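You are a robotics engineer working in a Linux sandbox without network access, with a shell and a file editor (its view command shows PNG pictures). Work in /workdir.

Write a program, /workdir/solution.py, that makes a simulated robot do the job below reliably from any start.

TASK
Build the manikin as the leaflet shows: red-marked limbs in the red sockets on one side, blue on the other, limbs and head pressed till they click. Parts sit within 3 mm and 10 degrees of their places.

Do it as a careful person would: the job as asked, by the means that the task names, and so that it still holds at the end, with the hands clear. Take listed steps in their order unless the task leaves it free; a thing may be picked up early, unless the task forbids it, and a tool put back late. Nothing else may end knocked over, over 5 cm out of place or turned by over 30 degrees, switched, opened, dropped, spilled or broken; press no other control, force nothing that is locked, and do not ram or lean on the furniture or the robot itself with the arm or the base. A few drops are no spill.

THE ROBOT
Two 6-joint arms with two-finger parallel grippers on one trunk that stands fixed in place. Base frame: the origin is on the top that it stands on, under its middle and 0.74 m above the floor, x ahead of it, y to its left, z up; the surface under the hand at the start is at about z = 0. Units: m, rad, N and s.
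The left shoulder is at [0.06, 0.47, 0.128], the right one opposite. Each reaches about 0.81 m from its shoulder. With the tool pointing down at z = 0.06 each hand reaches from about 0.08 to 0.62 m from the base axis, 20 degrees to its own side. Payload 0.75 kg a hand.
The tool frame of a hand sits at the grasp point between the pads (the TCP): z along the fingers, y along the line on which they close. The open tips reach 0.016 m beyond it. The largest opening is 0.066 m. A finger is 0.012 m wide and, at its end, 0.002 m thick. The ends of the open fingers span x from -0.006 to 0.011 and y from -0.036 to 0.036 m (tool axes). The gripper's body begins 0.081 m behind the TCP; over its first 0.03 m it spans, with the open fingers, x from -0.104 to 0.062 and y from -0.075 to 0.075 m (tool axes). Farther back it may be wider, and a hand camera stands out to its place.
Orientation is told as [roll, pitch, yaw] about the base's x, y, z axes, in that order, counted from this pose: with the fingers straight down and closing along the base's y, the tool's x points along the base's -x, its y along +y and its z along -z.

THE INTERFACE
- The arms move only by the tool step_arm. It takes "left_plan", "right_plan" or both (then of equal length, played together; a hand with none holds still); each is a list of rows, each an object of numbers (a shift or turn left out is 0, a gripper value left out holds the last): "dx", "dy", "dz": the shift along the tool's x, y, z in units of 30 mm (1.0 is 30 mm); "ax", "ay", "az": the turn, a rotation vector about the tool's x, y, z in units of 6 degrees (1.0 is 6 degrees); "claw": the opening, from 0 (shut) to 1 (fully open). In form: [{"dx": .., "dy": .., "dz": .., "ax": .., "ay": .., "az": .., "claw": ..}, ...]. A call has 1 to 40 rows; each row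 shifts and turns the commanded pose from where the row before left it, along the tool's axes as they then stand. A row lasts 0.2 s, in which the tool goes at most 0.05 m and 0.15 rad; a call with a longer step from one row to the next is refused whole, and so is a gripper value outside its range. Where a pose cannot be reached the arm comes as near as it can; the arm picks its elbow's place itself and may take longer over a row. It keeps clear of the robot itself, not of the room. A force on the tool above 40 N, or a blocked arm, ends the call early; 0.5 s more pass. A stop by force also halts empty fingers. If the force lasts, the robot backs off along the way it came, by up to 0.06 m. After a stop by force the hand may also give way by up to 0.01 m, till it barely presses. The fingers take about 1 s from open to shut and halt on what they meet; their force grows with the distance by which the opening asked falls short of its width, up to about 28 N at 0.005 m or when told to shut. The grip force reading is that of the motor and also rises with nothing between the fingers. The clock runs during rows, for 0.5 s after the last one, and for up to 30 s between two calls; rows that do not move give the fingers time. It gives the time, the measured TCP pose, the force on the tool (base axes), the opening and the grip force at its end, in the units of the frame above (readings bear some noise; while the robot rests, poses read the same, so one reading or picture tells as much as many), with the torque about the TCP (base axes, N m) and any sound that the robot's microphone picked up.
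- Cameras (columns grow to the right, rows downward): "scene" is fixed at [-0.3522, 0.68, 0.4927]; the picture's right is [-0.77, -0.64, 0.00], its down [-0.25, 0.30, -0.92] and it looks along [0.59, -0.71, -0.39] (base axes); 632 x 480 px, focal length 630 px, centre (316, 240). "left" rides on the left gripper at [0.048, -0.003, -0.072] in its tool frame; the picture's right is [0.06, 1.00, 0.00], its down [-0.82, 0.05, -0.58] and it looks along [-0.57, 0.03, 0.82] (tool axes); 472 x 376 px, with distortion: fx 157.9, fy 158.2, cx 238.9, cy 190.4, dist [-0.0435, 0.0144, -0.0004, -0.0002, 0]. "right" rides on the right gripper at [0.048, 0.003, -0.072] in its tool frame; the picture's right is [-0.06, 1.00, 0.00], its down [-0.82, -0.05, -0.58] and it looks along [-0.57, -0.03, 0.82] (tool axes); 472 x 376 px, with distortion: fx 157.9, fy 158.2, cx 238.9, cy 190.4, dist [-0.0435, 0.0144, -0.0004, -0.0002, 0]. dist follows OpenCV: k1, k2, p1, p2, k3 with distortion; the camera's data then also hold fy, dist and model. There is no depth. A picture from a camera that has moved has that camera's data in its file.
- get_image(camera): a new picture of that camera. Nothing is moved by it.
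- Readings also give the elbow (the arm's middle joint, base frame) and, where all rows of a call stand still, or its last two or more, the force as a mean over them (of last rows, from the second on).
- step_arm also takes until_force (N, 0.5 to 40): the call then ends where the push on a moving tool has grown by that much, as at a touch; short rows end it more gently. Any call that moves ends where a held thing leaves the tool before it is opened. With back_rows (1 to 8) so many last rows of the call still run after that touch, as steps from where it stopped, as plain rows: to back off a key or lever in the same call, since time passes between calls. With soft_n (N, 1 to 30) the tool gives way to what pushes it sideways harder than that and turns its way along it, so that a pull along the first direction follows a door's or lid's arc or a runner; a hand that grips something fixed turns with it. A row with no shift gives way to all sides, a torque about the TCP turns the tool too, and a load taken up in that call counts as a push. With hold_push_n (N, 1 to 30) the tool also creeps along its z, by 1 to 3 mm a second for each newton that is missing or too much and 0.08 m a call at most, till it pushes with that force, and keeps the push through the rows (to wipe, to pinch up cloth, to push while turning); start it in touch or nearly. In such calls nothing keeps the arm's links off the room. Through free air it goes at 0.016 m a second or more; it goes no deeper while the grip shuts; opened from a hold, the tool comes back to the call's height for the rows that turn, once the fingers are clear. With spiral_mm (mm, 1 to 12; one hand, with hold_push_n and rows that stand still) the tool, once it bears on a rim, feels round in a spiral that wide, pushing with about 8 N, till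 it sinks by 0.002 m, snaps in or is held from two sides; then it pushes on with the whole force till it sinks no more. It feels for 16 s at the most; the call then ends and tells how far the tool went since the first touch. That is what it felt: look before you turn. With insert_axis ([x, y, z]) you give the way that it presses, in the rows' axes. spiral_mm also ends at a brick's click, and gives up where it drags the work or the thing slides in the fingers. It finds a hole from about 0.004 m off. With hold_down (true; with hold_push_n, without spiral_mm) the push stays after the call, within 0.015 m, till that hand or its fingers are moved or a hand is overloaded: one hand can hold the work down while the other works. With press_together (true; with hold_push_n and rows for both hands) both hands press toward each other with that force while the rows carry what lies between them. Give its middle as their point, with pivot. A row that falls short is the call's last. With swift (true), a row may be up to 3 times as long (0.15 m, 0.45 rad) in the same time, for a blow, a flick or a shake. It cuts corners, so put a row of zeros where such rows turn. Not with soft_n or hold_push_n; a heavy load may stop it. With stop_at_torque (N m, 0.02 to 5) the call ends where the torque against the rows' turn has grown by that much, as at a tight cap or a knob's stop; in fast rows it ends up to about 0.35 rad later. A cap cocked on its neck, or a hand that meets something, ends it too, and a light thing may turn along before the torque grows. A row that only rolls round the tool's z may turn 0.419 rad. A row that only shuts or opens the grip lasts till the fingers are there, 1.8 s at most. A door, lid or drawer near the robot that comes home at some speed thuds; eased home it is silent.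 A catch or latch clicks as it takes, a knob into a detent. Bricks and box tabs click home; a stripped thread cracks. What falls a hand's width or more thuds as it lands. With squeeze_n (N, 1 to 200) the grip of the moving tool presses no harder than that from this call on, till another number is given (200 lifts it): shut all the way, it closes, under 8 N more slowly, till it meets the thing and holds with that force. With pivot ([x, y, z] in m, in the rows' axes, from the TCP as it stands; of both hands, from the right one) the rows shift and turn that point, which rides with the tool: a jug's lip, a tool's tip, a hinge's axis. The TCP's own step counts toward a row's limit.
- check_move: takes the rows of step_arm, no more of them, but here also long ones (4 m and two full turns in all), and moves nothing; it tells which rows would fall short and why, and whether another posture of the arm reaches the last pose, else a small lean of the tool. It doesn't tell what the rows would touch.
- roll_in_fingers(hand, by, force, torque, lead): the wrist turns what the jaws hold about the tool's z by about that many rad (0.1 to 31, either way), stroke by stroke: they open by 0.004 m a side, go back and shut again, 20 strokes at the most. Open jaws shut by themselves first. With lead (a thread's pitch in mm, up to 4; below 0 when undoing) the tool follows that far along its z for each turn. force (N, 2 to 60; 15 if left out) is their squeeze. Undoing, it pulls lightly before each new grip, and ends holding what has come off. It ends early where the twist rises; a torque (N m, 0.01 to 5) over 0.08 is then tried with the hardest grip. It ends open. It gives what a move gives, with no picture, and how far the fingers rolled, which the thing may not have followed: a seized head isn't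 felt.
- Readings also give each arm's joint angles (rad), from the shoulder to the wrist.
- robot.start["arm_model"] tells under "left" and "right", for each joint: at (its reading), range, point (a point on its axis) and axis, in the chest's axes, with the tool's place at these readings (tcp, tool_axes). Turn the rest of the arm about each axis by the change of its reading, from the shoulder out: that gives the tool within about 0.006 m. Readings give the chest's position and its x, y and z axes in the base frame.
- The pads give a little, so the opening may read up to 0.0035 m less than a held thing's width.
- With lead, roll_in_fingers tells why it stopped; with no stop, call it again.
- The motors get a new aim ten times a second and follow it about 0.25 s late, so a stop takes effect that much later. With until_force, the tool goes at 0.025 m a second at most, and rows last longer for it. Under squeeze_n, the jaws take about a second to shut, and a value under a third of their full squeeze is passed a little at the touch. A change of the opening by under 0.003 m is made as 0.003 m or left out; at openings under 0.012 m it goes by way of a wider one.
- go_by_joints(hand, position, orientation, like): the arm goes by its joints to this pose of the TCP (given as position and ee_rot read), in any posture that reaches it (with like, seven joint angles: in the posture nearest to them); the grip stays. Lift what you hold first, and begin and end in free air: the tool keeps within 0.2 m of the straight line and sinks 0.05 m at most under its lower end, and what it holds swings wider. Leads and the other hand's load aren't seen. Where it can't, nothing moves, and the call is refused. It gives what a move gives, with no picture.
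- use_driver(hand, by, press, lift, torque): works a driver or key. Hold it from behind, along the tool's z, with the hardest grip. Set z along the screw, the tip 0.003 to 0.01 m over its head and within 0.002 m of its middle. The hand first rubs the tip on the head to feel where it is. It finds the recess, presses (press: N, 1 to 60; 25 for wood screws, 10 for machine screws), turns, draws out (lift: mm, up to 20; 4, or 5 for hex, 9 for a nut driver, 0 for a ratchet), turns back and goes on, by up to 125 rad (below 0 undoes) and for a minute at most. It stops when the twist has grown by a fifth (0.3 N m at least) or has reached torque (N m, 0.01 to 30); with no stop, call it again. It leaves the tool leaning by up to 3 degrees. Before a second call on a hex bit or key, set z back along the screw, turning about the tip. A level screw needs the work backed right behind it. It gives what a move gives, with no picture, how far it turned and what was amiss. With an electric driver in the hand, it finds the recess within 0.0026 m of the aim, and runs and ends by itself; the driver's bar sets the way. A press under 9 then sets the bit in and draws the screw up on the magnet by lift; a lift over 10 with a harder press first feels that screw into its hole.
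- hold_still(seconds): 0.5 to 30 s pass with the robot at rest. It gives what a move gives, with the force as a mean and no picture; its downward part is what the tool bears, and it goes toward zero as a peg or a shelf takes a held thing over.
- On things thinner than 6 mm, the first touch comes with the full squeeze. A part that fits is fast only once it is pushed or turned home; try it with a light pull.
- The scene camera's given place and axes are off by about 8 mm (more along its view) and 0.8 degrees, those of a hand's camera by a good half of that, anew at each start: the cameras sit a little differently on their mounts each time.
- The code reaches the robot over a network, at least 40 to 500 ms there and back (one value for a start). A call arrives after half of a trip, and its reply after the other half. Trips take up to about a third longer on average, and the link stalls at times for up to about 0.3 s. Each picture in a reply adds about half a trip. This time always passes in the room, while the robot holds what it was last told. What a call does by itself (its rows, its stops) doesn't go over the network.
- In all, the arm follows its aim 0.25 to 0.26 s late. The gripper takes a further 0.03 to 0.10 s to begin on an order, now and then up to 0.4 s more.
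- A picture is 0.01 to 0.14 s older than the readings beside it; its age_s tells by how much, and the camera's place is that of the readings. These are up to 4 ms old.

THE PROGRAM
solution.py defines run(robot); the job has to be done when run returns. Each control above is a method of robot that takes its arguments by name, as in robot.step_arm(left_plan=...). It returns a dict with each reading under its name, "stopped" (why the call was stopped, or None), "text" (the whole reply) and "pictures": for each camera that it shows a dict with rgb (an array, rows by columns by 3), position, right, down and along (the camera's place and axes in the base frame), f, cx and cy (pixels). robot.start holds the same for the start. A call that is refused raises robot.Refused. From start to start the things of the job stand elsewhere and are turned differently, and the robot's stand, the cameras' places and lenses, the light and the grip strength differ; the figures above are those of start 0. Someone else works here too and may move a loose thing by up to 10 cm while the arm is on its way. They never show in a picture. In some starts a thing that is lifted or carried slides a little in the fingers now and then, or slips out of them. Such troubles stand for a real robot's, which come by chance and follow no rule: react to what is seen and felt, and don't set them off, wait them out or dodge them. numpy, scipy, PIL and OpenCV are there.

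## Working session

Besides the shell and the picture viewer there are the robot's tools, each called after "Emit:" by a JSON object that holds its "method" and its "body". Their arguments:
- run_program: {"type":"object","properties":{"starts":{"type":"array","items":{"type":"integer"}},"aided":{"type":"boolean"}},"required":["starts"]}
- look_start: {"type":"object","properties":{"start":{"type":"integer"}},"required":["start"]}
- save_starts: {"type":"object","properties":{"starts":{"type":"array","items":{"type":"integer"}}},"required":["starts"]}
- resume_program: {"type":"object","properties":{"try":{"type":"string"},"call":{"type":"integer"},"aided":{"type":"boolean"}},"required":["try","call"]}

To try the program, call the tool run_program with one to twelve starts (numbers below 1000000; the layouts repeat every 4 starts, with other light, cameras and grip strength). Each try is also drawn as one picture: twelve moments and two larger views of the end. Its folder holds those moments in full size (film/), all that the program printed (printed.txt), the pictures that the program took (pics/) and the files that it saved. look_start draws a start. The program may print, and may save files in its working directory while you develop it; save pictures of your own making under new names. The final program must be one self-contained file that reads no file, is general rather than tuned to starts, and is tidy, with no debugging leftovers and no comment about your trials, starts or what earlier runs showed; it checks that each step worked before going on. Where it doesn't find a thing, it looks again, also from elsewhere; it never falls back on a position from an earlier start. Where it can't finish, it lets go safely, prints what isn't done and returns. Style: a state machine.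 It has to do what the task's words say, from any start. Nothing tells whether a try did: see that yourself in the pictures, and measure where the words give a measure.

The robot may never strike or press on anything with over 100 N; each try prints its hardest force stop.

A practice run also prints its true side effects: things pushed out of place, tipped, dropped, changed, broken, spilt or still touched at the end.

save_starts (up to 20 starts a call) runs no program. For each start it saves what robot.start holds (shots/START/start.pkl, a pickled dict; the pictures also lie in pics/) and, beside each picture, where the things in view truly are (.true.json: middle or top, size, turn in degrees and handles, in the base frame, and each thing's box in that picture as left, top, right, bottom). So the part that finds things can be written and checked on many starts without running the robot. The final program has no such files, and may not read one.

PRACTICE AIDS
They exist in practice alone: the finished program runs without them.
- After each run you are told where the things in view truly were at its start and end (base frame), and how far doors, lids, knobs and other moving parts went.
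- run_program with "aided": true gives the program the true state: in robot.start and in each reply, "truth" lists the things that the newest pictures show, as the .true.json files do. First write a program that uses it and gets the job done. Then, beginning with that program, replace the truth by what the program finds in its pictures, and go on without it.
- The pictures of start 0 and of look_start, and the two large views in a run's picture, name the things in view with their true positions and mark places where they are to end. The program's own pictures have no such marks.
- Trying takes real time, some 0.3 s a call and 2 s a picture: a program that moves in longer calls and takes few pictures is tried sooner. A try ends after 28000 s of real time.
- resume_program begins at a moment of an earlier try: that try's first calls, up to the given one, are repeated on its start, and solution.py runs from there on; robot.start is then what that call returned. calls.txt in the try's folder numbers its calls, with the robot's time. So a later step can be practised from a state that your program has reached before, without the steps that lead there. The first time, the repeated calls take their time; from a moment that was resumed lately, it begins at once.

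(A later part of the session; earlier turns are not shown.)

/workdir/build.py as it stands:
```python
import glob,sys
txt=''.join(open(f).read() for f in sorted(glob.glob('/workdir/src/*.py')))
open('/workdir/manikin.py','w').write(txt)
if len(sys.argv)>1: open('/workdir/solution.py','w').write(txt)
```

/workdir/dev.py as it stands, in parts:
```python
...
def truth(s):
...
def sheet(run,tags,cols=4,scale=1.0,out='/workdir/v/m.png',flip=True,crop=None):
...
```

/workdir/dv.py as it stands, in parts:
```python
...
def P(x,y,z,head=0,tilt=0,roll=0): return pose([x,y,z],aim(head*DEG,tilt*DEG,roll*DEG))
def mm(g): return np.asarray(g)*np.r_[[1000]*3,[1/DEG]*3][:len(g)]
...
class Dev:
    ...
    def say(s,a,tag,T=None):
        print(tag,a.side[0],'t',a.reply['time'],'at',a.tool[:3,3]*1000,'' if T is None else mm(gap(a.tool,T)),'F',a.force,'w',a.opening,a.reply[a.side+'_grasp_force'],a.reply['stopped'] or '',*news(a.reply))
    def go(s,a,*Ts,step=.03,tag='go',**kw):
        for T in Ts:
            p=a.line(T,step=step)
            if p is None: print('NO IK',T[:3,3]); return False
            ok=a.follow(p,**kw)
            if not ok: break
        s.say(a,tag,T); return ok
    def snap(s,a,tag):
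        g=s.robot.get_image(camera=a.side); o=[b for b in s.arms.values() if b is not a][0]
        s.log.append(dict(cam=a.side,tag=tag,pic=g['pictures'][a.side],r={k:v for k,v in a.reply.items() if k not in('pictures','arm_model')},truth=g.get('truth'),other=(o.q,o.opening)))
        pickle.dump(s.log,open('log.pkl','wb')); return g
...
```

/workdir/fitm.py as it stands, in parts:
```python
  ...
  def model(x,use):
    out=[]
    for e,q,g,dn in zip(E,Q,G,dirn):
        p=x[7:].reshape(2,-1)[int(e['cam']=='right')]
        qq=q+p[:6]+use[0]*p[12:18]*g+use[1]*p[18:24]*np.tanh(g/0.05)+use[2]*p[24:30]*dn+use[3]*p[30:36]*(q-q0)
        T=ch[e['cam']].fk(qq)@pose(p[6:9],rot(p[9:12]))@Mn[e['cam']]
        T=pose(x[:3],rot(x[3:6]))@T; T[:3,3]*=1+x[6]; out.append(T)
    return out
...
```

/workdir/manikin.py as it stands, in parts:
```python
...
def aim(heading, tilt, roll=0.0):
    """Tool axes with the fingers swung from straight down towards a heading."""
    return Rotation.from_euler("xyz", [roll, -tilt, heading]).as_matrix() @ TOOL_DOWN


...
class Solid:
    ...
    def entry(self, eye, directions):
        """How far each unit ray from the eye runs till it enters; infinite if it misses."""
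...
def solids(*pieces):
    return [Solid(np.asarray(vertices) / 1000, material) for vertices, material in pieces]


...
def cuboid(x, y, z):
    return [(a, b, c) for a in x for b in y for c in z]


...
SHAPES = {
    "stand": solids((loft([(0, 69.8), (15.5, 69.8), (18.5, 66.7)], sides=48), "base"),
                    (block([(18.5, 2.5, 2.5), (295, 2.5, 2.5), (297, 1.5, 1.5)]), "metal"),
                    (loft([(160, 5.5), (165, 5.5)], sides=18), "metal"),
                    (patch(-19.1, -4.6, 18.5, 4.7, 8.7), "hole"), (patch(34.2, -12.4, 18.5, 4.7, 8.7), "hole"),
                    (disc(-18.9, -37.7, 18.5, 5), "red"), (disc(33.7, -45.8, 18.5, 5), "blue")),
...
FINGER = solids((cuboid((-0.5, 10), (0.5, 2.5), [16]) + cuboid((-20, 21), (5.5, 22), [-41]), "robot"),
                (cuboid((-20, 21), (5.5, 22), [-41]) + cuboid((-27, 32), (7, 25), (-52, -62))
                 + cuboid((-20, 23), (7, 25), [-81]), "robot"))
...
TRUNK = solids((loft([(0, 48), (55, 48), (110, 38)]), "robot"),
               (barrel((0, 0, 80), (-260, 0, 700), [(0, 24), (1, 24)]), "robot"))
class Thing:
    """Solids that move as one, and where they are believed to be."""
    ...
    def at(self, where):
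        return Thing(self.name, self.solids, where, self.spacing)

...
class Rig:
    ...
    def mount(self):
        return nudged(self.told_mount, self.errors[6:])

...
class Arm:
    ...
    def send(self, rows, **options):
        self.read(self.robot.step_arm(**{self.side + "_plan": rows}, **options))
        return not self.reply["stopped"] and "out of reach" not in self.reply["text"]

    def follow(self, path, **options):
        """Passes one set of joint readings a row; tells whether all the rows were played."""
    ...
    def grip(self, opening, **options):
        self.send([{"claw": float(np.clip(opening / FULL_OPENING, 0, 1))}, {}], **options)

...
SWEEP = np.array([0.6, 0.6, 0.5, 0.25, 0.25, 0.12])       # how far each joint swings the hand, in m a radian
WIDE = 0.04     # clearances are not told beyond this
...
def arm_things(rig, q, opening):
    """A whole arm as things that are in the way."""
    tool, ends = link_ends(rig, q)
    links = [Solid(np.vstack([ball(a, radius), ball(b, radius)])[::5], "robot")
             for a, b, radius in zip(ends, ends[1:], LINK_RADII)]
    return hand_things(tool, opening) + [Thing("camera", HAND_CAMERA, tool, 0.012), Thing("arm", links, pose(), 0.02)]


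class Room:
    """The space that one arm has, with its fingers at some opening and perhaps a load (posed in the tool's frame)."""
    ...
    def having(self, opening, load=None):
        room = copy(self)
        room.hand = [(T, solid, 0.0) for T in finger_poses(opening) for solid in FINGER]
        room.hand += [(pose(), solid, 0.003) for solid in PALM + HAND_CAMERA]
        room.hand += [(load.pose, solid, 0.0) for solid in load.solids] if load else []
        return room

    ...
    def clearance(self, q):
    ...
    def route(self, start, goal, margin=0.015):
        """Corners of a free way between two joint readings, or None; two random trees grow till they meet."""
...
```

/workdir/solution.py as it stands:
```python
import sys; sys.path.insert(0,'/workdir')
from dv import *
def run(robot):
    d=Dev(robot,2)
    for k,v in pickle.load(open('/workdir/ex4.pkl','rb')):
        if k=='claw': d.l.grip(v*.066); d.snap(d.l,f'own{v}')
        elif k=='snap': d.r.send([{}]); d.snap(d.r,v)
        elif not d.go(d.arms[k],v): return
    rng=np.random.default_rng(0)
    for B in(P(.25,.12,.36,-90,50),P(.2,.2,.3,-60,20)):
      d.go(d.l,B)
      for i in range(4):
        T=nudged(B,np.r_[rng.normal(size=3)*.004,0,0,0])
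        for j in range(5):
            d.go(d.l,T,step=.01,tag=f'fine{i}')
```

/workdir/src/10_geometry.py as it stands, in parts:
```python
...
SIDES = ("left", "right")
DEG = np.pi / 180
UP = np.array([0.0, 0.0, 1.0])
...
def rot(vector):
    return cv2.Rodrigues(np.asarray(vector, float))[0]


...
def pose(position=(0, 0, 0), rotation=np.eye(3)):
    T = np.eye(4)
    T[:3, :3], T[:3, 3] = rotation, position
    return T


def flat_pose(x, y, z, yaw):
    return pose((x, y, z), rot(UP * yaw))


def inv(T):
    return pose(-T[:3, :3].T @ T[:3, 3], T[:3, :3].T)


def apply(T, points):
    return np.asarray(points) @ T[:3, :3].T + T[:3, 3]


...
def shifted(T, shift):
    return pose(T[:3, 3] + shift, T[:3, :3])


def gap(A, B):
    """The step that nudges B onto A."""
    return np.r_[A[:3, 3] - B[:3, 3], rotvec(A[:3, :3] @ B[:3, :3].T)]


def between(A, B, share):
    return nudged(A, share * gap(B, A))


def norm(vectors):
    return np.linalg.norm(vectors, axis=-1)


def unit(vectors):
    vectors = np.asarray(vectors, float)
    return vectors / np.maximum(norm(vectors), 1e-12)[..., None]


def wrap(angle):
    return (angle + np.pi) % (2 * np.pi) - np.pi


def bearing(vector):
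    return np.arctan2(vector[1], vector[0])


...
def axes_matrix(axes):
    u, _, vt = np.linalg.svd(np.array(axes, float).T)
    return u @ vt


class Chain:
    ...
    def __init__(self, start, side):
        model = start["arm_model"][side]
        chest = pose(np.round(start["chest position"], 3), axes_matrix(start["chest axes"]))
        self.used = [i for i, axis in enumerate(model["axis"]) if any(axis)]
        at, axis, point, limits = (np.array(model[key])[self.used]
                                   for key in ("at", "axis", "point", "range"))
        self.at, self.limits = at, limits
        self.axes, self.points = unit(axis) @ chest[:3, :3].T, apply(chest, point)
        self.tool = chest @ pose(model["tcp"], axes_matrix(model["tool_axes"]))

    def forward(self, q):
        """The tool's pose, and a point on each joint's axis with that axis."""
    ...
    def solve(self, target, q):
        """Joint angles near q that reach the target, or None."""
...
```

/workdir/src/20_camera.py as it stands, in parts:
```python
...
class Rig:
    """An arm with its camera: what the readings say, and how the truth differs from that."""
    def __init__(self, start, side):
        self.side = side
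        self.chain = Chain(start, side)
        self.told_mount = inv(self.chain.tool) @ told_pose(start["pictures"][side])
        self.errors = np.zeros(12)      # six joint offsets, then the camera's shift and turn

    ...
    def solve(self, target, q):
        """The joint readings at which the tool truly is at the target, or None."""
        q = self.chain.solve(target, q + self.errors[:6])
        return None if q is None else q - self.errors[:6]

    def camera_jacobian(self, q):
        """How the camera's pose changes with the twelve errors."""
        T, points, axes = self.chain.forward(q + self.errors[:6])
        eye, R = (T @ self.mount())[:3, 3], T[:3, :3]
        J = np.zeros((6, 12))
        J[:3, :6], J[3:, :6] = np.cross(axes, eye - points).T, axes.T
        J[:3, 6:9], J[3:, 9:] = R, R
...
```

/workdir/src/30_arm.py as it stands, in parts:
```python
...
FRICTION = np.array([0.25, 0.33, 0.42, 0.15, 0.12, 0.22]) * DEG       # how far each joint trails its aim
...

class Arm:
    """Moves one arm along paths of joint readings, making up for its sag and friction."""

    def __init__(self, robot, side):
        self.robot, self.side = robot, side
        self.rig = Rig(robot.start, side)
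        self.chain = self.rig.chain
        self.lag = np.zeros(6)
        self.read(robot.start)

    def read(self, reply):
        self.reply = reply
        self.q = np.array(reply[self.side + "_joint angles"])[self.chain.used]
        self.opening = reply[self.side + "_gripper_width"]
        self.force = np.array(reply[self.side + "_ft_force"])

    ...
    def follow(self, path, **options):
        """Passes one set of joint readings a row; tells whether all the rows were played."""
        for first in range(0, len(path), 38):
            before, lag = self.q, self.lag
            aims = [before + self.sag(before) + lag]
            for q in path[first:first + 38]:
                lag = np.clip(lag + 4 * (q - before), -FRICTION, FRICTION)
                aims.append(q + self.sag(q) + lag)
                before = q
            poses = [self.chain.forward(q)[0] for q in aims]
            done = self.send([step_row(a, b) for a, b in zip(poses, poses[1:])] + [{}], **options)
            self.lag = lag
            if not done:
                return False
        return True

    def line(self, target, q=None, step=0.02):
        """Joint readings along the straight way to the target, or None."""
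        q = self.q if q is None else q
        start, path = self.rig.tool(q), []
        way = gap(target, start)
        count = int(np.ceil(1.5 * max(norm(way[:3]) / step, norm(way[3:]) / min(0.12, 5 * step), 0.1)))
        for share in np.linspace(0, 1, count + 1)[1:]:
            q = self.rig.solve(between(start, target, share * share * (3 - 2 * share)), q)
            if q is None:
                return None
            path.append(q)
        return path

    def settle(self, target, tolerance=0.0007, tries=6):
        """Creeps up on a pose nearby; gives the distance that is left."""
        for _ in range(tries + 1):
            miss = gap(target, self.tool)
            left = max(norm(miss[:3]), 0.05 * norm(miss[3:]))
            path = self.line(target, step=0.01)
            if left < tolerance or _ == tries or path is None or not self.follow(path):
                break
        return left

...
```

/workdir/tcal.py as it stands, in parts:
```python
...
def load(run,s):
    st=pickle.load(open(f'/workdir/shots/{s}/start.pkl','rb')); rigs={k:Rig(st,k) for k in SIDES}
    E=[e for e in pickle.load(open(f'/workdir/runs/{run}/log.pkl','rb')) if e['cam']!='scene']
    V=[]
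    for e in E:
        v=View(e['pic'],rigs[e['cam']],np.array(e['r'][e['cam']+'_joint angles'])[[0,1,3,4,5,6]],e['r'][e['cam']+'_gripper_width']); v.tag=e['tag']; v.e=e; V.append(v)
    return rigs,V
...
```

```bash
cd /workdir && export OMP_NUM_THREADS=1 && python - <<'E'
s=open('/workdir/src/10_geometry.py').read()
s+='''
    def postures(self, target):
        """Roughly the joint angles that reach the target with the elbow up, for both ways of the wrist."""
        tool, points, axes = self.upright
        wrist = target[:3, 3] - norm(tool[:3, 3] - points[4]) * target[:3, 2] - points[1]
        upper, fore, span = norm(points[2] - points[1]), norm(points[4] - points[2]), norm(wrist)
        if not 0.1 < span < upper + fore:
            return []
        lean = np.arctan2(norm(wrist[:2]), wrist[2])
        upper_lean = lean - np.arccos((upper ** 2 + span ** 2 - fore ** 2) / (2 * upper * span))
        fore_lean = lean + np.arccos((fore ** 2 + span ** 2 - upper ** 2) / (2 * fore * span))
        shoulder = upper_lean - np.arctan2(*(points[2] - points[1])[[0, 2]])
        R = (rot(UP * bearing(wrist)) @ rot((0, fore_lean, 0))).T @ target[:3, :3]
        roll, bend, spin = bearing(R[:, 2]), np.arccos(np.clip(R[2, 2], -1, 1)), np.arctan2(R[2, 1], -R[2, 0])
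        signs = np.sign(axes.sum(1))
        return [wrap(signs * (bearing(wrist), shoulder, fore_lean - shoulder, roll + flip, bend * np.cos(flip), spin + flip))
                for flip in (0, np.pi)]
'''
s=s.replace('''axes_matrix(model["tool_axes"]))
''','''axes_matrix(model["tool_axes"]))
        self.upright = self.forward(np.zeros(6))
''')
open('/workdir/src/10_geometry.py','w').write(s)
s=open('/workdir/src/20_camera.py').read()
s=s.replace('''        q = self.chain.solve(target, q + self.errors[:6])
        return None if q is None else q - self.errors[:6]
''','''        q = self.chain.solve(target, q + self.errors[:6])
        return q - self.errors[:6] if q is not None and self.allows(q - self.errors[:6]) else None

    def allows(self, q):
        return ((self.limits[:, 0] < q) & (q < self.limits[:, 1])).all()

    def postures(self, target):
        return [q for q in (q - self.errors[:6] for q in self.chain.postures(target)) if self.allows(q)]
''')
s=s.replace('''        self.errors = np.zeros(12)''','''        self.limits = self.chain.limits + (0.06, -0.06)
        self.limits[2, 0] = 0.55        # the elbow stays bent
        self.errors = np.zeros(12)''')
open('/workdir/src/20_camera.py','w').write(s)
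s=open('/workdir/src/30_arm.py').read()
s=s.replace('''    def settle(''','''    def legs(self, corners, step=0.035):
        """Joint readings along straight ways from corner to corner, easing in and out of each."""
        path, start = [], self.q
        for goal in corners:
            tools = [self.rig.tool(q) for q in np.linspace(start, goal, 9)]
            ways = np.array([gap(a, b) for a, b in zip(tools, tools[1:])])
            pace = max(8 * norm(ways[:, :3]).max() / step, 8 * norm(ways[:, 3:]).max() / 0.125, np.abs(goal - start).max() / 0.16)
            path += [start + share * (goal - start) for share in eased(pace)]
            start = goal
        return path

    def settle(''')
s=s.replace('''        count = int(np.ceil(1.5 * max(norm(way[:3]) / step, norm(way[3:]) / min(0.12, 5 * step), 0.1)))
        for share in np.linspace(0, 1, count + 1)[1:]:
            q = self.rig.solve(between(start, target, share * share * (3 - 2 * share)), q)
''','''        for share in eased(max(norm(way[:3]) / step, norm(way[3:]) / min(0.12, 5 * step))):
            q = self.rig.solve(between(start, target, share), q)
''')
s=s.replace('''class Arm:''','''def eased(steps):
    """Shares of a way that is so many full steps long, with short steps at both ends."""
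    count = int(np.ceil(steps)) + min(3, int(2 * steps))
    speeds = np.minimum(np.minimum(np.arange(1, count + 1), np.arange(count, 0, -1)), 2.5) if count else np.ones(1)
    return np.cumsum(speeds) / speeds.sum()


class Arm:''')
s=s.replace("lag = np.clip(lag + 4 * (q - before), -FRICTION, FRICTION)","lag = np.clip(lag + self.K * (q - before), -FRICTION, FRICTION)").replace("        self.lag = np.zeros(6)\n","        self.lag = np.zeros(6); self.K = 1\n")
open('/workdir/src/30_arm.py','w').write(s)
E
cat >> dv.py <<'E'
NAMES={'manikin stand':'stand','manikin pelvis':'pelvis','manikin waist ball':'waist','manikin chest':'chest','manikin neck':'neck','manikin head':'head','straight manikin leg':'red leg','bent manikin leg':'blue leg','raised manikin arm':'red arm','hanging manikin arm':'blue arm'}
def leaflet(c,yaw): return Thing('leaflet',solids((cuboid((-210,210),(-97,97),[0])+cuboid((-210,210),(50,60),[265]),'paper')),flat_pose(c[0],c[1],0,yaw),0.012)
def world(s):
    import dev
    tr=dev.truth(s); fp=lambda n:flat_pose(*tr[n]['centre'][:2],0,tr[n]['yaw']*DEG)
    W={a:fp(b) for a,b in(('stand','stand'),('pelvis','pelvis'),('waist','waist ball'),('neck','neck'),('head','head'),('chest','chest'),('red holder','limb holderL'),('blue holder','limb holderR'))}
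    F=pickle.load(open('/workdir/shape.pkl','rb'))[1]
    for a,b,h,hh in(('red leg','straight leg','red holder','limb holderL'),('red arm','raised arm','red holder','limb holderL'),('blue leg','bent leg','blue holder','limb holderR'),('blue arm','hanging arm','blue holder','limb holderR')): W[a]=W[h]@inv(F[hh])@F[b]
    W={n:Thing(n,SHAPES[n],T) for n,T in W.items()}
    W['leaflet']=leaflet(tr['leaflet']['centre'],tr['leaflet']['yaw']*DEG); W['trunk']=Thing('trunk',TRUNK,pose(),.012)
    return W
E
python build.py; python - <<'E'
from dv import *
import timeit
st=pickle.load(open('shots/2/start.pkl','rb'))
rng=np.random.default_rng(0)
for side in SIDES:
    r=Rig(st,side); q=np.array([.9,0,1.2,-.5,1.2,.5]); T=r.tool(q); print(r.postures(T),r.chain.postures(T))
for k in(0,.3,.6,1,2.2,5,20): e=eased(k); print(k,len(e),np.diff(np.r_[0,e]).max()*k)
W=world(2); r=Rig(st,'left'); r2=Rig(st,'right')
t=time.time(); room=Room(r,list(W.values())+arm_things(r2,r2.chain.at,.066)).having(.066); print(time.time()-t,len(room.points))
t=time.time(); room=Room(r,list(W.values())+arm_things(r2,r2.chain.at,.066)).having(.066); print(time.time()-t,len(room.points))
a=r.postures(P(.15,.17,.08,50,60)); b=r.postures(P(.22,.05,.08,-50,65)); print(a,b,[room.clearance(q) for q in a+b])
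print(timeit.timeit(lambda:room.clearance(b[0]),number=100)*10,'ms')
t=time.time(); print(room.route(r.chain.at,b[0]),time.time()-t)
for n in('red leg','blue leg','red arm','blue arm'): print(n,mm(gap(inv(W[n.split()[0]+' holder'].pose)@W[n].pose,pose())))
E
```

```text
[array([ 0.9, -0. ,  1.2, -0.5,  1.2,  0.5]), array([ 0.9 , -0.  ,  1.2 ,  2.64, -1.2 , -2.64])] [array([ 0.9, -0. ,  1.2, -0.5,  1.2,  0.5]), array([ 0.9 , -0.  ,  1.2 ,  2.64, -1.2 , -2.64])]
[array([ 0.9, -0. ,  1.2, -0.5,  1.2,  0.5]), array([ 0.9 , -0.  ,  1.2 ,  2.64, -1.2 , -2.64])] [array([ 0.9, -0. ,  1.2, -0.5,  1.2,  0.5]), array([ 0.9 , -0.  ,  1.2 ,  2.64, -1.2 , -2.64])]
0 1 0.0
0.3 1 0.3
0.6 2 0.3
1 3 0.5
2.2 6 0.5000000000000001
5 8 0.78125
20 23 0.9345794392523366
0.07944846153259277 18755
0.011093616485595703 18755
[array([ 1.6197,  0.4976,  1.7308, -0.5697,  1.8136,  2.6262])] [array([ 1.4169,  0.1883,  2.3508, -2.2759,  0.6639,  2.6453]), array([ 1.4169,  0.1883,  2.3508,  0.8657, -0.6639, -0.4963])] [np.float64(0.012137105705523898), np.float64(0.00660189606892356), np.float64(0.006725839351257565)]
1.28752861999601 ms
[array([ 1.0316, -0.4139,  2.0004, -1.6038,  1.0704,  1.8709]), array([ 1.3707,  0.17  ,  2.2365, -2.2311,  0.6428,  2.6187]), array([ 1.4169,  0.1883,  2.3508, -2.2759,  0.6639,  2.6453])] 0.33368659019470215
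red leg [44.9157  0.747  19.1888 -0.3729 -0.0755  0.35  ]
blue leg [-45.0402   0.8539  19.8264   0.4916  -3.3137   0.0812]
red arm [-40.867    0.5433 103.8129  -0.1123  -0.61     0.3503]
blue arm [ 40.315    0.6942 103.7798  -0.3938   0.896   -1.336 ]
```

```bash
cd /workdir && export OMP_NUM_THREADS=1 && cat > src/40_grasp.py <<'E'


# ---------------------------------------------------------------- choosing a grasp

class Part:
    """How a part is taken and where it goes, in millimetres and degrees."""

    def __init__(self, place, rise, holds, headings, tilts, round_=False):
        self.place = pose(np.array(place) / 1000)       # in the stand's frame
        self.rise = rise / 1000                         # how far above its place it is just free
        self.holds = np.array(holds) / 1000             # a point between the pads, the width there, how far up the pads
        self.headings, self.tilts, self.round = np.array(headings) * DEG, np.array(tilts) * DEG, round_

    def grasps(self):
        """Tool poses in the part's frame, each with the width that is held."""
        for *point, width, depth in self.holds:
            for heading in self.headings:
                for tilt in self.tilts:
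                    R = aim(heading, tilt)
                    yield pose(point - R @ (0.004, 0, depth), R), width


AROUND = range(0, 360, 15)
PARTS = {
    "red leg": Part((-19.1, -3.8, 18.5), 13, [(0, 3.5, 47, 20, 5), (0.3, 2.5, 107, 25, 4)], AROUND, (50, 60, 70, 80)),
    "blue leg": Part((34.2, -11.6, 18.5), 13, [(-2.4, -2.2, 52, 20, 5), (-11.2, 6.8, 110, 25, 4)], AROUND, (50, 60, 70, 80)),
    "pelvis": Part((0, 0, 165), 132, [(0, 0, 15, 39, 5)], (0, 180), (40, 45, 50, 55, 60)),
    "waist": Part((0, 0, 197), 100, [(0, 0, 11.5, 34, 8)], AROUND, (35, 42, 50), True),
    "chest": Part((0, 0, 215), 82, [(0, 0, 36, 42, 4)], (0, 180), (30, 40, 50, 60)),
    "neck": Part((0, 0, 273), 24, [(0, 0, 10, 20, 10)], AROUND, (25, 32, 40), True),
    "head": Part((0, 0, 288), 9, [(0, 0, 21, 33, 5)], AROUND, (30, 40, 50), True),
    "red arm": Part((-33, 0, 257.5), 16, [(-1.5, 0, 11.5, 19, 9)], (-30, -15, 0, 15, 30, 150, 165, 180, 195, 210), (0, 15, 30, 40, 50)),
    "blue arm": Part((33, 0, 257.5), 16, [(8.2, -1.3, 11.5, 19, 9)], (-30, -15, 0, 15, 30, 150, 165, 180, 195, 210), (0, 15, 30, 40, 50)),
}
PLAY = 0.018        # how much wider than a part the fingers stand around it
BACK = pose((0, 0, -0.045))


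def clear_way(stops):
    """The least clearance over (room, tool pose) stops in the better posture, and the joint readings of the stops."""
    best = (-1.0, None)
    rig = stops[0][0].rig
    options = [rig.postures(tool) for _, tool in stops]
    for q in options[0] if all(options) else []:
        way = [q]
        for choices in options[1:]:
            way.append(min(choices, key=lambda q: np.abs(q - way[-1]).max()))
        if np.abs(np.array(way)[:, 4]).min() < 0.25 or np.abs(np.diff(way, axis=0)).max(initial=0) > 0.8:
            continue
        least = WIDE
        for (room, _), q in zip(stops, way):
            least = min(least, room.clearance(q)) if least > 0 else least
        if least > best[0] + 0.001 or (least > best[0] - 0.001 and abs(way[0][3]) < abs(best[1][0][3])):
            best = least, way
    return best


def picking(rooms, thing, grasp, width):
    """Stops of taking a thing; the rooms are the one with it and the one without."""
    tool = thing.pose @ grasp
    around, holding = rooms[0].having(width + PLAY), rooms[1].having(width)
    return [(around, tool @ BACK), (around, tool), (around, between(tool, tool @ BACK, 0.5)), (holding, shifted(tool, UP * 0.035))]


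def placing(rooms, place, rise, grasp, width):
    tool = place @ grasp
    around, holding = rooms[0].having(width + PLAY), rooms[1].having(width)
    return ([(holding, shifted(tool, UP * height)) for height in np.linspace(rise + 0.02, 0.005, int(rise / 0.03) + 2)]
            + [(around, between(tool, tool @ BACK, share)) for share in (0, 0.5, 1)])
E
python build.py; cat > gp.py <<'E'
from dv import *
def options(W,rig,name):
    part=PARTS[name]; others=[t for n,t in W.items() if n!=name]; place=W['stand'].pose@part.place
    bare=Room(rig,others); r1=(Room(rig,others+[W[name]]),bare); r2=(Room(rig,others+[W[name].at(place)]),bare); out=[]
    for G,w in part.grasps():
        a=clear_way(picking(r1,W[name],G,w)); b=clear_way(placing(r2,place,part.rise,G,w))
        out.append((a[0],b[0],round(bearing(-G[:3,0]+G[:3,2])/DEG),round(np.arccos(-G[2,2])/DEG),round(G[2,3]*1000),G,w,a[1],b[1]))
    return out
if __name__=='__main__':
  for s in range(4):
    st=pickle.load(open(f'shots/{s}/start.pkl','rb')); W=world(s); print('layout',s)
    for name,part in PARTS.items():
        for side in SIDES:
            o=options(W,Rig(st,side),name)
            if part.round:
                t=[(tl,max(x[0] for x in o if x[3]==tl),max(x[1] for x in o if x[3]==tl)) for tl in sorted({x[3] for x in o})]
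                if max(min(x[1:]) for x in t)>0: print(' ',name,side,' '.join('t%d:%.0f/%.0f'%(a,b*1e3,c*1e3) for a,b,c in t))
            else:
                o=sorted([x for x in o if min(x[:2])>0],key=lambda x:-min(x[:2]))
                if o: print(' ',name,side,len(o),' '.join('h%d,t%d,z%d:%.0f/%.0f'%(*x[2:5],x[0]*1e3,x[1]*1e3) for x in o[:5]))
        W[name]=W[name].at(W['stand'].pose@part.place)
E
time python gp.py
```

```text
layout 0
  red leg left 2 h-15,t50,z113:2/4 h45,t50,z113:9/0
  blue leg left 4 h75,t60,z58:9/5 h90,t50,z58:9/4 h75,t50,z58:9/3 h60,t60,z58:9/1
  blue leg right 27 h120,t50,z58:8/8 h120,t60,z58:8/8 h105,t50,z58:9/6 h180,t50,z116:6/6 h-120,t70,z57:9/6
  pelvis right 3 h180,t55,z21:4/9 h180,t50,z21:3/9 h180,t45,z21:3/3
  waist left t35:2/6 t42:2/6 t50:2/6
  chest left 1 h0,t30,z41:8/8
  chest right 2 h180,t50,z42:8/8 h180,t60,z41:5/8
  neck left t25:2/5 t32:2/6 t40:2/5
  neck right t25:2/-1000 t32:2/-1000 t40:2/5
  head left t30:9/9 t40:9/9 t50:9/9
  head right t30:9/-1000 t40:9/9 t50:9/9/workdir/gp.py:7: RuntimeWarning: invalid value encountered in arccos
  out.append((a[0],b[0],round(bearing(-G[:3,0]+G[:3,2])/DEG),round(np.arccos(-G[2,2])/DEG),round(G[2,3]*1000),G,w,a[1],b[1]))
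Traceback (most recent call last):
  File "/workdir/gp.py", line 14, in <module>
    o=options(W,Rig(st,side),name)
  File "/workdir/gp.py", line 7, in options
    out.append((a[0],b[0],round(bearing(-G[:3,0]+G[:3,2])/DEG),round(np.arccos(-G[2,2])/DEG),round(G[2,3]*1000),G,w,a[1],b[1]))
                                                               ~~~~~^^^^^^^^^^^^^^^^^^^^^^^^
ValueError: cannot convert float NaN to integer

real	0m10.204s
user	0m10.170s
sys	0m0.032s
```

```bash
cd /workdir && export OMP_NUM_THREADS=1 && sed -i 's/np.arccos(-G\[2,2\])/np.arccos(min(1,-G[2,2]))/' gp.py && time python gp.py
```

```text
layout 0
  red leg left 2 h-15,t50,z113:2/4 h45,t50,z113:9/0
  blue leg left 4 h75,t60,z58:9/5 h90,t50,z58:9/4 h75,t50,z58:9/3 h60,t60,z58:9/1
  blue leg right 27 h120,t50,z58:8/8 h120,t60,z58:8/8 h105,t50,z58:9/6 h180,t50,z116:6/6 h-120,t70,z57:9/6
  pelvis right 3 h180,t55,z21:4/9 h180,t50,z21:3/9 h180,t45,z21:3/3
  waist left t35:2/6 t42:2/6 t50:2/6
  chest left 1 h0,t30,z41:8/8
  chest right 2 h180,t50,z42:8/8 h180,t60,z41:5/8
  neck left t25:2/5 t32:2/6 t40:2/5
  neck right t25:2/-1000 t32:2/-1000 t40:2/5
  head left t30:9/9 t40:9/9 t50:9/9
  head right t30:9/-1000 t40:9/9 t50:9/9
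  blue arm right 14 h180,t50,z20:6/6 h180,t40,z21:6/6 h180,t30,z21:6/6 h165,t50,z20:5/5 h165,t40,z21:6/5
layout 1
  red leg left 2 h-15,t50,z113:2/5 h45,t50,z113:9/0
  blue leg left 8 h105,t80,z57:8/7 h90,t70,z57:9/7 h105,t70,z57:9/6 h105,t50,z58:9/6 h90,t60,z58:9/6
  blue leg right 27 h120,t50,z58:8/8 h120,t80,z57:8/8 h120,t70,z57:8/8 h120,t60,z58:8/8 h165,t50,z116:7/7
  pelvis left 1 h0,t55,z21:4/9
  pelvis right 3 h180,t55,z21:4/9 h180,t50,z21:3/9 h180,t45,z21:3/3
  waist left t35:2/6 t42:2/6 t50:2/6
  waist right t35:2/5 t42:2/6 t50:2/6
  chest left 4 h0,t30,z41:8/8 h0,t40,z42:8/8 h0,t50,z42:8/8 h0,t60,z41:8/8
  chest right 2 h180,t50,z42:8/8 h180,t60,z41:7/8
  neck left t25:2/5 t32:2/6 t40:2/5
  neck right t25:2/-1000 t32:2/-1000 t40:2/5
  head left t30:9/9 t40:9/9 t50:9/9
  head right t30:9/-1000 t40:9/9 t50:9/9
  blue arm right 7 h180,t40,z21:6/6 h165,t40,z21:6/5 h165,t30,z21:6/5 h150,t30,z21:4/4 h150,t40,z21:3/3
layout 2
  red leg left 1 h-15,t50,z113:2/4
  red leg right 1 h165,t70,z52:9/2
  blue leg left 4 h75,t60,z58:9/4 h75,t50,z58:9/3 h60,t60,z58:9/1 h60,t70,z57:0/2
  blue leg right 36 h120,t80,z57:8/8 h120,t50,z58:8/8 h120,t70,z57:8/8 h120,t60,z58:8/8 h105,t70,z57:9/6
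  pelvis left 3 h0,t50,z21:3/9 h0,t45,z21:3/2 h0,t55,z21:1/9
  pelvis right 2 h180,t55,z21:4/9 h180,t50,z21:3/9
  waist left t35:2/6 t42:2/6 t50:2/6
  waist right t35:1/6 t42:2/6 t50:-5/6
  neck left t25:2/5 t32:2/6 t40:2/5
  neck right t25:2/5 t32:2/6 t40:2/5
  head left t30:-1000/9 t40:9/9 t50:9/9
  head right t30:9/9 t40:9/9 t50:9/9
  blue arm right 23 h180,t15,z21:6/6 h180,t50,z20:6/6 h180,t30,z21:6/6 h180,t40,z21:6/6 h165,t50,z20:5/5
layout 3
  red leg left 2 h-15,t50,z113:2/5 h45,t50,z113:9/0
  red leg right 2 h165,t70,z112:4/4 h165,t80,z112:4/2
  blue leg left 10 h90,t60,z58:9/6 h105,t60,z58:9/6 h75,t70,z57:9/5 h75,t60,z58:9/5 h105,t70,z57:9/4
  blue leg right 36 h120,t50,z58:8/8 h120,t60,z58:8/8 h120,t70,z57:8/8 h105,t50,z58:9/6 h180,t50,z116:6/6
  pelvis left 1 h0,t55,z21:4/9
  pelvis right 1 h180,t45,z21:3/3
  waist left t35:2/6 t42:2/6 t50:2/6
  waist right t35:2/6 t42:2/6 t50:2/6
  chest left 1 h0,t30,z41:6/8
  chest right 1 h180,t60,z41:8/8
  neck left t25:2/5 t32:2/6 t40:2/5
  neck right t25:2/-1000 t32:2/6 t40:2/5
  head right t30:9/9 t40:9/9 t50:9/9
  blue arm right 17 h180,t15,z21:6/6 h180,t50,z20:6/6 h180,t30,z21:6/6 h180,t40,z21:6/6 h165,t40,z21:6/5
real	0m39.671s
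user	0m39.613s
sys	0m0.048s
```

```bash
cd /workdir && export OMP_NUM_THREADS=1
cat > src/45_look.py <<'E'


# ---------------------------------------------------------------- choosing where to look from

def looking(rig, eye, target):
    """The tool pose whose camera stands at the eye and sees the target clear of the fingers."""
    line = target - eye
    R = aim(bearing(line), np.arctan2(norm(line[:2]), -line[2]) - 12 * DEG)
    return pose(eye - R @ rig.mount()[:3, 3], R)


def unhidden(eye, points, things):
    """Which of the points can be seen from the eye."""
    depth, seen = norm(points - eye), np.ones(len(points), bool)
    for thing in things:
        origin, rays = apply(inv(thing.pose), eye), unit(points - eye) @ thing.pose[:3, :3]
        for solid in thing.solids:
            seen &= solid.entry(origin, rays) > depth - 0.002
    return seen


def viewpoints(arm, room, points, things, distances, elevations, other_eyes=()):
    """Joint readings from which the points show, best first: near, unhidden, and across the other lines of sight."""
    target, found = points.mean(0), []
    for distance in distances:
        for elevation in np.array(elevations) * DEG:
            for azimuth in np.arange(0, 360, 20) * DEG:
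                line = np.r_[np.cos(elevation) * np.array([np.cos(azimuth), np.sin(azimuth)]), np.sin(elevation)]
                across = min([min(norm(np.cross(line, unit(eye - target))), 0.85) for eye in other_eyes], default=1)
                for q in arm.rig.postures(looking(arm.rig, target + distance * line, target)):
                    merit = across * distances[0] / distance - 0.25 * np.abs(q - arm.q) @ SWEEP
                    if abs(q[4]) > 0.25:
                        found.append((merit, q, target + distance * line))
    found.sort(key=lambda entry: -entry[0])
    for wanted in (0.85, 0.5):
        for _, q, eye in found:
            if room.clearance(q) > 0.013 and unhidden(eye, points, things).mean() > wanted:
                yield q
E
python build.py; cat >> dv.py <<'E'
class Exp(Dev):
    """experiments with the true world"""
    def __init__(s,robot,start):
        super().__init__(robot,start); s.W=world(start); s.held={}
        F=pickle.load(open('/workdir/shape.pkl','rb'))[1]
        if start==2: s.W['stand'].pose=F['stand']
    def other(s,a): return s.r if a is s.l else s.l
    def obstacles(s,a,skip=()):
        o=s.other(a); L=[t for n,t in s.W.items() if n not in skip and n not in [h.name for h in s.held.values()]]+arm_things(o.rig,o.q,o.opening)
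        if o.side in s.held: L.append(s.held[o.side].at(o.tool@s.held[o.side].pose))
        return L
    def room(s,a): return Room(a.rig,s.obstacles(a)).having(a.opening,s.held.get(a.side))
    def travel(s,a,q,tag='travel'):
        c=s.room(a).route(a.q,q)
        if c is None: print('NO ROUTE'); raise SystemExit
        ok=a.follow(a.legs(c)); s.say(a,tag+str(len(c)),a.rig.tool(q))
        if not ok or np.abs(a.q-q).max()>.1: print('OFF',a.q,q)
        return ok
    def spy(s,a,c,tag,dist=(.1,.13,.17),el=(5,20,35),eyes=(),r=.004,skip=()):
        pts=c+r*np.vstack([np.eye(3),-np.eye(3)])
        for q in viewpoints(a,s.room(a),pts,[t for t in s.obstacles(a) if t.name not in skip],dist,el,eyes):
            if s.room(a).route(a.q,q): s.travel(a,q,'spy'); a.send([{}]); s.snap(a,tag); return (a.tool@a.rig.mount())[:3,3]
        print('NO VIEW')
    def park(s,a):
        y=1 if a is s.l else -1
        s.travel(a,min(a.rig.postures(P(.3,.4*y,.34,-20*y,30)),key=lambda q:abs(q[3])),'park')
    def tell(s,g,*names):
        for t in g.get('truth') or []:
            if NAMES.get(t['name']) in names: print('   T',{k:v for k,v in t.items() if k not in('box','size','handles')})
    def fine(s,a,T,n=3):
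        for i in range(n):
            a.follow(a.line(T,step=.01)); e=mm(gap(a.tool,T)); print('    fine',e)
            if norm(e[:3])<.6: break
def grasp(point,depth,h,t,flip=0):
    R=aim(h*DEG,t*DEG)@rot((0,0,flip*np.pi)); return pose(np.array(point)/1000-R@(.004,0,depth/1000),R)
E
cat > solution.py <<'E'
import sys; sys.path.insert(0,'/workdir')
from dv import *
def run(robot):
    d=Exp(robot,2); l,r,W=d.l,d.r,d.W
    d.go(r,shifted(r.tool,UP*.03)); d.go(l,shifted(l.tool,UP*.1))
    n='blue leg'; G=grasp((-2.4,-2.2,52),5,120,60); w=.02
    others=d.obstacles(r,[n]); c,way=clear_way(picking((Room(r.rig,others+[W[n]]),Room(r.rig,others)),W[n],G,w)); print(c)
    r.grip(w+PLAY); d.travel(r,way[0]); T=W[n].pose@G
    d.snap(r,'pre'); d.go(r,T,step=.012); d.fine(r,T); d.snap(r,'open')
    r.grip(0); d.say(r,'shut',T); d.tell(d.snap(r,'shut'),n,'blue holder')
    d.held['right']=W[n].at(inv(r.tool)@W[n].pose)
    d.go(r,shifted(T,UP*.04),step=.006); d.tell(d.snap(r,'lift'),n,'blue holder')
    H=d.held['right'].pose; place=W['stand'].pose@PARTS[n].place
    T=shifted(place,UP*.05)@inv(H); d.travel(r,r.rig.solve(T,r.q)); d.tell(d.snap(r,'over'),n)
    eyes=[]
    for i in range(3): eyes.append(d.spy(l,apply(r.tool@H,(0,0,-.007)),f'peg{i}',el=(-10,0,10,20),eyes=eyes[-1:],skip=[n]))
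    T=shifted(place,UP*.018)@inv(H); d.go(r,T,step=.01); d.fine(r,T,6); d.snap(r,'near'); d.tell(d.snap(l,'nearl'),n,'stand')
E
```

```text
(no output)
```

Emit:
{"method": "run_program", "body": {"starts": [2], "aided": true}}

```text
start 2: the program ran to its end; ended at 72 s after 35 calls; force stops 0; side effects: mk leg blue is still touched; picture: runs/009_start2/film.png
truly, at the start (base frame, m): manikin stand middle [0.24, -0.018, 0.149], turned -97.0 degrees; manikin pelvis middle [0.111, -0.026, 0.016], turned -107.0 degrees; manikin waist ball middle [0.105, 0.062, 0.009], turned -103.0 degrees; manikin chest middle [0.016, 0.186, 0.029], turned -102.0 degrees; manikin neck middle [0.025, -0.164, 0.008], turned -94.0 degrees; straight manikin leg middle [0.206, 0.203, 0.084], turned -107.0 degrees; bent manikin leg middle [0.232, -0.179, 0.084], turned -103.0 degrees; raised manikin arm middle [0.242, 0.313, 0.15], turned -107.0 degrees; hanging manikin arm middle [0.197, -0.297, 0.07], turned -103.0 degrees; manikin head middle [0.032, -0.23, 0.02], turned -91.0 degrees; limb holder middle [0.222, 0.245, 0.053], turned -107.0 degrees; limb holder middle [0.218, -0.235, 0.053], turned -103.0 degrees; leaflet middle [0.443, 0.067, 0.133], turned -92.0 degrees
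truly, at the end (base frame, m): manikin stand middle [0.24, -0.018, 0.149], turned -97.0 degrees; manikin pelvis middle [0.111, -0.026, 0.016], turned -107.0 degrees; manikin waist ball middle [0.105, 0.062, 0.009], turned -103.0 degrees; manikin chest middle [0.016, 0.186, 0.029], turned -102.0 degrees; manikin neck middle [0.025, -0.164, 0.008], turned -94.0 degrees; straight manikin leg middle [0.206, 0.203, 0.084], turned -107.0 degrees; bent manikin leg middle [0.226, -0.046, 0.105], turned -93.0 degrees; raised manikin arm middle [0.242, 0.313, 0.15], turned -107.0 degrees; hanging manikin arm middle [0.197, -0.298, 0.07], turned -103.0 degrees; manikin head middle [0.032, -0.23, 0.02], turned -91.0 degrees; limb holder middle [0.218, -0.235, 0.053], turned -103.0 degrees; leaflet middle [0.443, 0.067, 0.133], turned -92.0 degrees; limb holder middle [0.222, 0.245, 0.053], turned -107.0 degrees
```

```bash
cd /workdir && cat runs/009_start2/out.txt | cut -c1-260; tail -3 runs/009_start2/calls.txt | cut -c1-200; python -c "
import dev; dev.sheet('009_start2',['open','shut','lift','over','peg0','peg1','peg2','near','nearl'],3)"
```

```text
go r t 1.6 at [ 336.753  -455.356   357.3067] [-0.1655  0.017  -0.1318  0.0027  0.2304  0.115 ] F [-7.8  0.1 -7. ] w 0.0661 0.1 
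go l t 3.9 at [394.0718 470.7517 301.4617] [ 0.8137 -0.017  -0.5593 -0.0034  0.0572  0.0454] F [-8.9 -0.6 -5.9] w 0.0661 0.1 
0.008142238040329396
travel2 r t 12.1 at [ 189.1328 -196.7302   99.4574] [ 0.9393 -0.8227 -1.4977 -0.2259  0.0523 -0.0829] F [ 0.8 -7.2  1.3] w 0.038 0.0 
go r t 14.7 at [ 224.4196 -183.6734   78.0754] [-0.9759  2.1128  0.4913  0.477  -0.1378  0.2697] F [-1.  -2.6  3.4] w 0.038 0.1 
    fine [-0.1068  0.1334 -1.0327 -0.2523  0.2288 -0.15  ]
    fine [ 0.6059  0.6174  0.1776 -0.0217 -0.2498  0.0437]
    fine [ 0.1322 -0.9928  0.435   0.234   0.1922 -0.3769]
shut r t 19.5 at [ 225.1873 -187.1793   77.5748] [-0.2082 -1.3931 -0.0093 -0.0224  0.361  -0.3363] F [-1.3  4.5  0.2] w 0.018 30.9 
   T {'name': 'bent manikin leg', 'centre': [0.232, -0.184, 0.085], 'yaw': -101.0, 'tilt': 2, 'foot_top_z': [0.008, 0.162]}
go r t 22.6 at [ 226.1278 -187.5306  118.4625] [ 0.7323 -1.7444  0.8784 -0.2689 -0.0706  0.0697] F [ 0.4  0.1 -4.8] w 0.0177 31.1 
   T {'name': 'bent manikin leg', 'centre': [0.232, -0.185, 0.125], 'yaw': -100.0, 'tilt': 2, 'foot_top_z': [0.048, 0.202]}
travel1 r t 25.4 at [219.7169 -48.0816 127.5181] [-0.3129  0.6442 -0.0957  0.2045 -0.0076  0.0682] F [ 0.1 -9.   0.9] w 0.0177 31.3 
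   T {'name': 'bent manikin leg', 'centre': [0.225, -0.045, 0.135], 'yaw': -94.0, 'tilt': 6, 'foot_top_z': [0.057, 0.213]}
spy1 l t 34.1 at [237.1735  22.4103 126.0935] [ 1.1683  0.2978  0.0035 -0.1591 -0.0556  0.2941] F [ 1.1 -0.9  3.9] w 0.0661 0.0 
spy3 l t 44.1 at [194.756   -1.4677  89.5355] [-1.7655 -0.1769  0.6531  0.0766  0.1126 -0.3888] F [-0.1  5.7  5.3] w 0.0661 0.0 
spy3 l t 62.2 at [234.4817  21.7729 129.0162] [-1.4446 -0.3917  3.0513 -0.4556 -0.2855  0.0729] F [-0.2  0.4  3.5] w 0.0661 0.0 
go r t 65.6 at [220.3219 -50.4388  94.8554] [ 0.292  -1.7132 -0.7585 -0.0683 -0.0662 -0.3602] F [ 0.  -2.1  1. ] w 0.0177 31.1 
    fine [ 0.1588 -0.5535 -1.3922 -0.2119 -0.2821  0.0782]
    fine [-0.6584 -0.4563 -2.1911 -0.616   0.2314  0.0023]
    fine [-0.0602  2.3942 -0.4529  0.1692 -0.0633  0.5313]
    fine [ 1.1644  0.1709  1.1557  0.2272 -0.2372 -0.2376]
    fine [-0.4711 -0.7685 -0.7198 -0.1565  0.4742  0.0671]
    fine [ 1.1562 -0.9284  1.6925  0.1364 -0.2761 -0.1795]
   T {'name': 'manikin stand', 'centre': [0.24, -0.018, 0.149], 'yaw': -97.0, 'tilt': 0, 'foot_top_z': [0.0, 0.297]}
   T {'name': 'bent manikin leg', 'centre': [0.226, -0.046, 0.105], 'yaw': -93.0, 'tilt': 6, 'foot_top_z': [0.027, 0.183]}
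33 71.9 s step_arm
34 72.1 s get_image
35 72.3 s get_image
```

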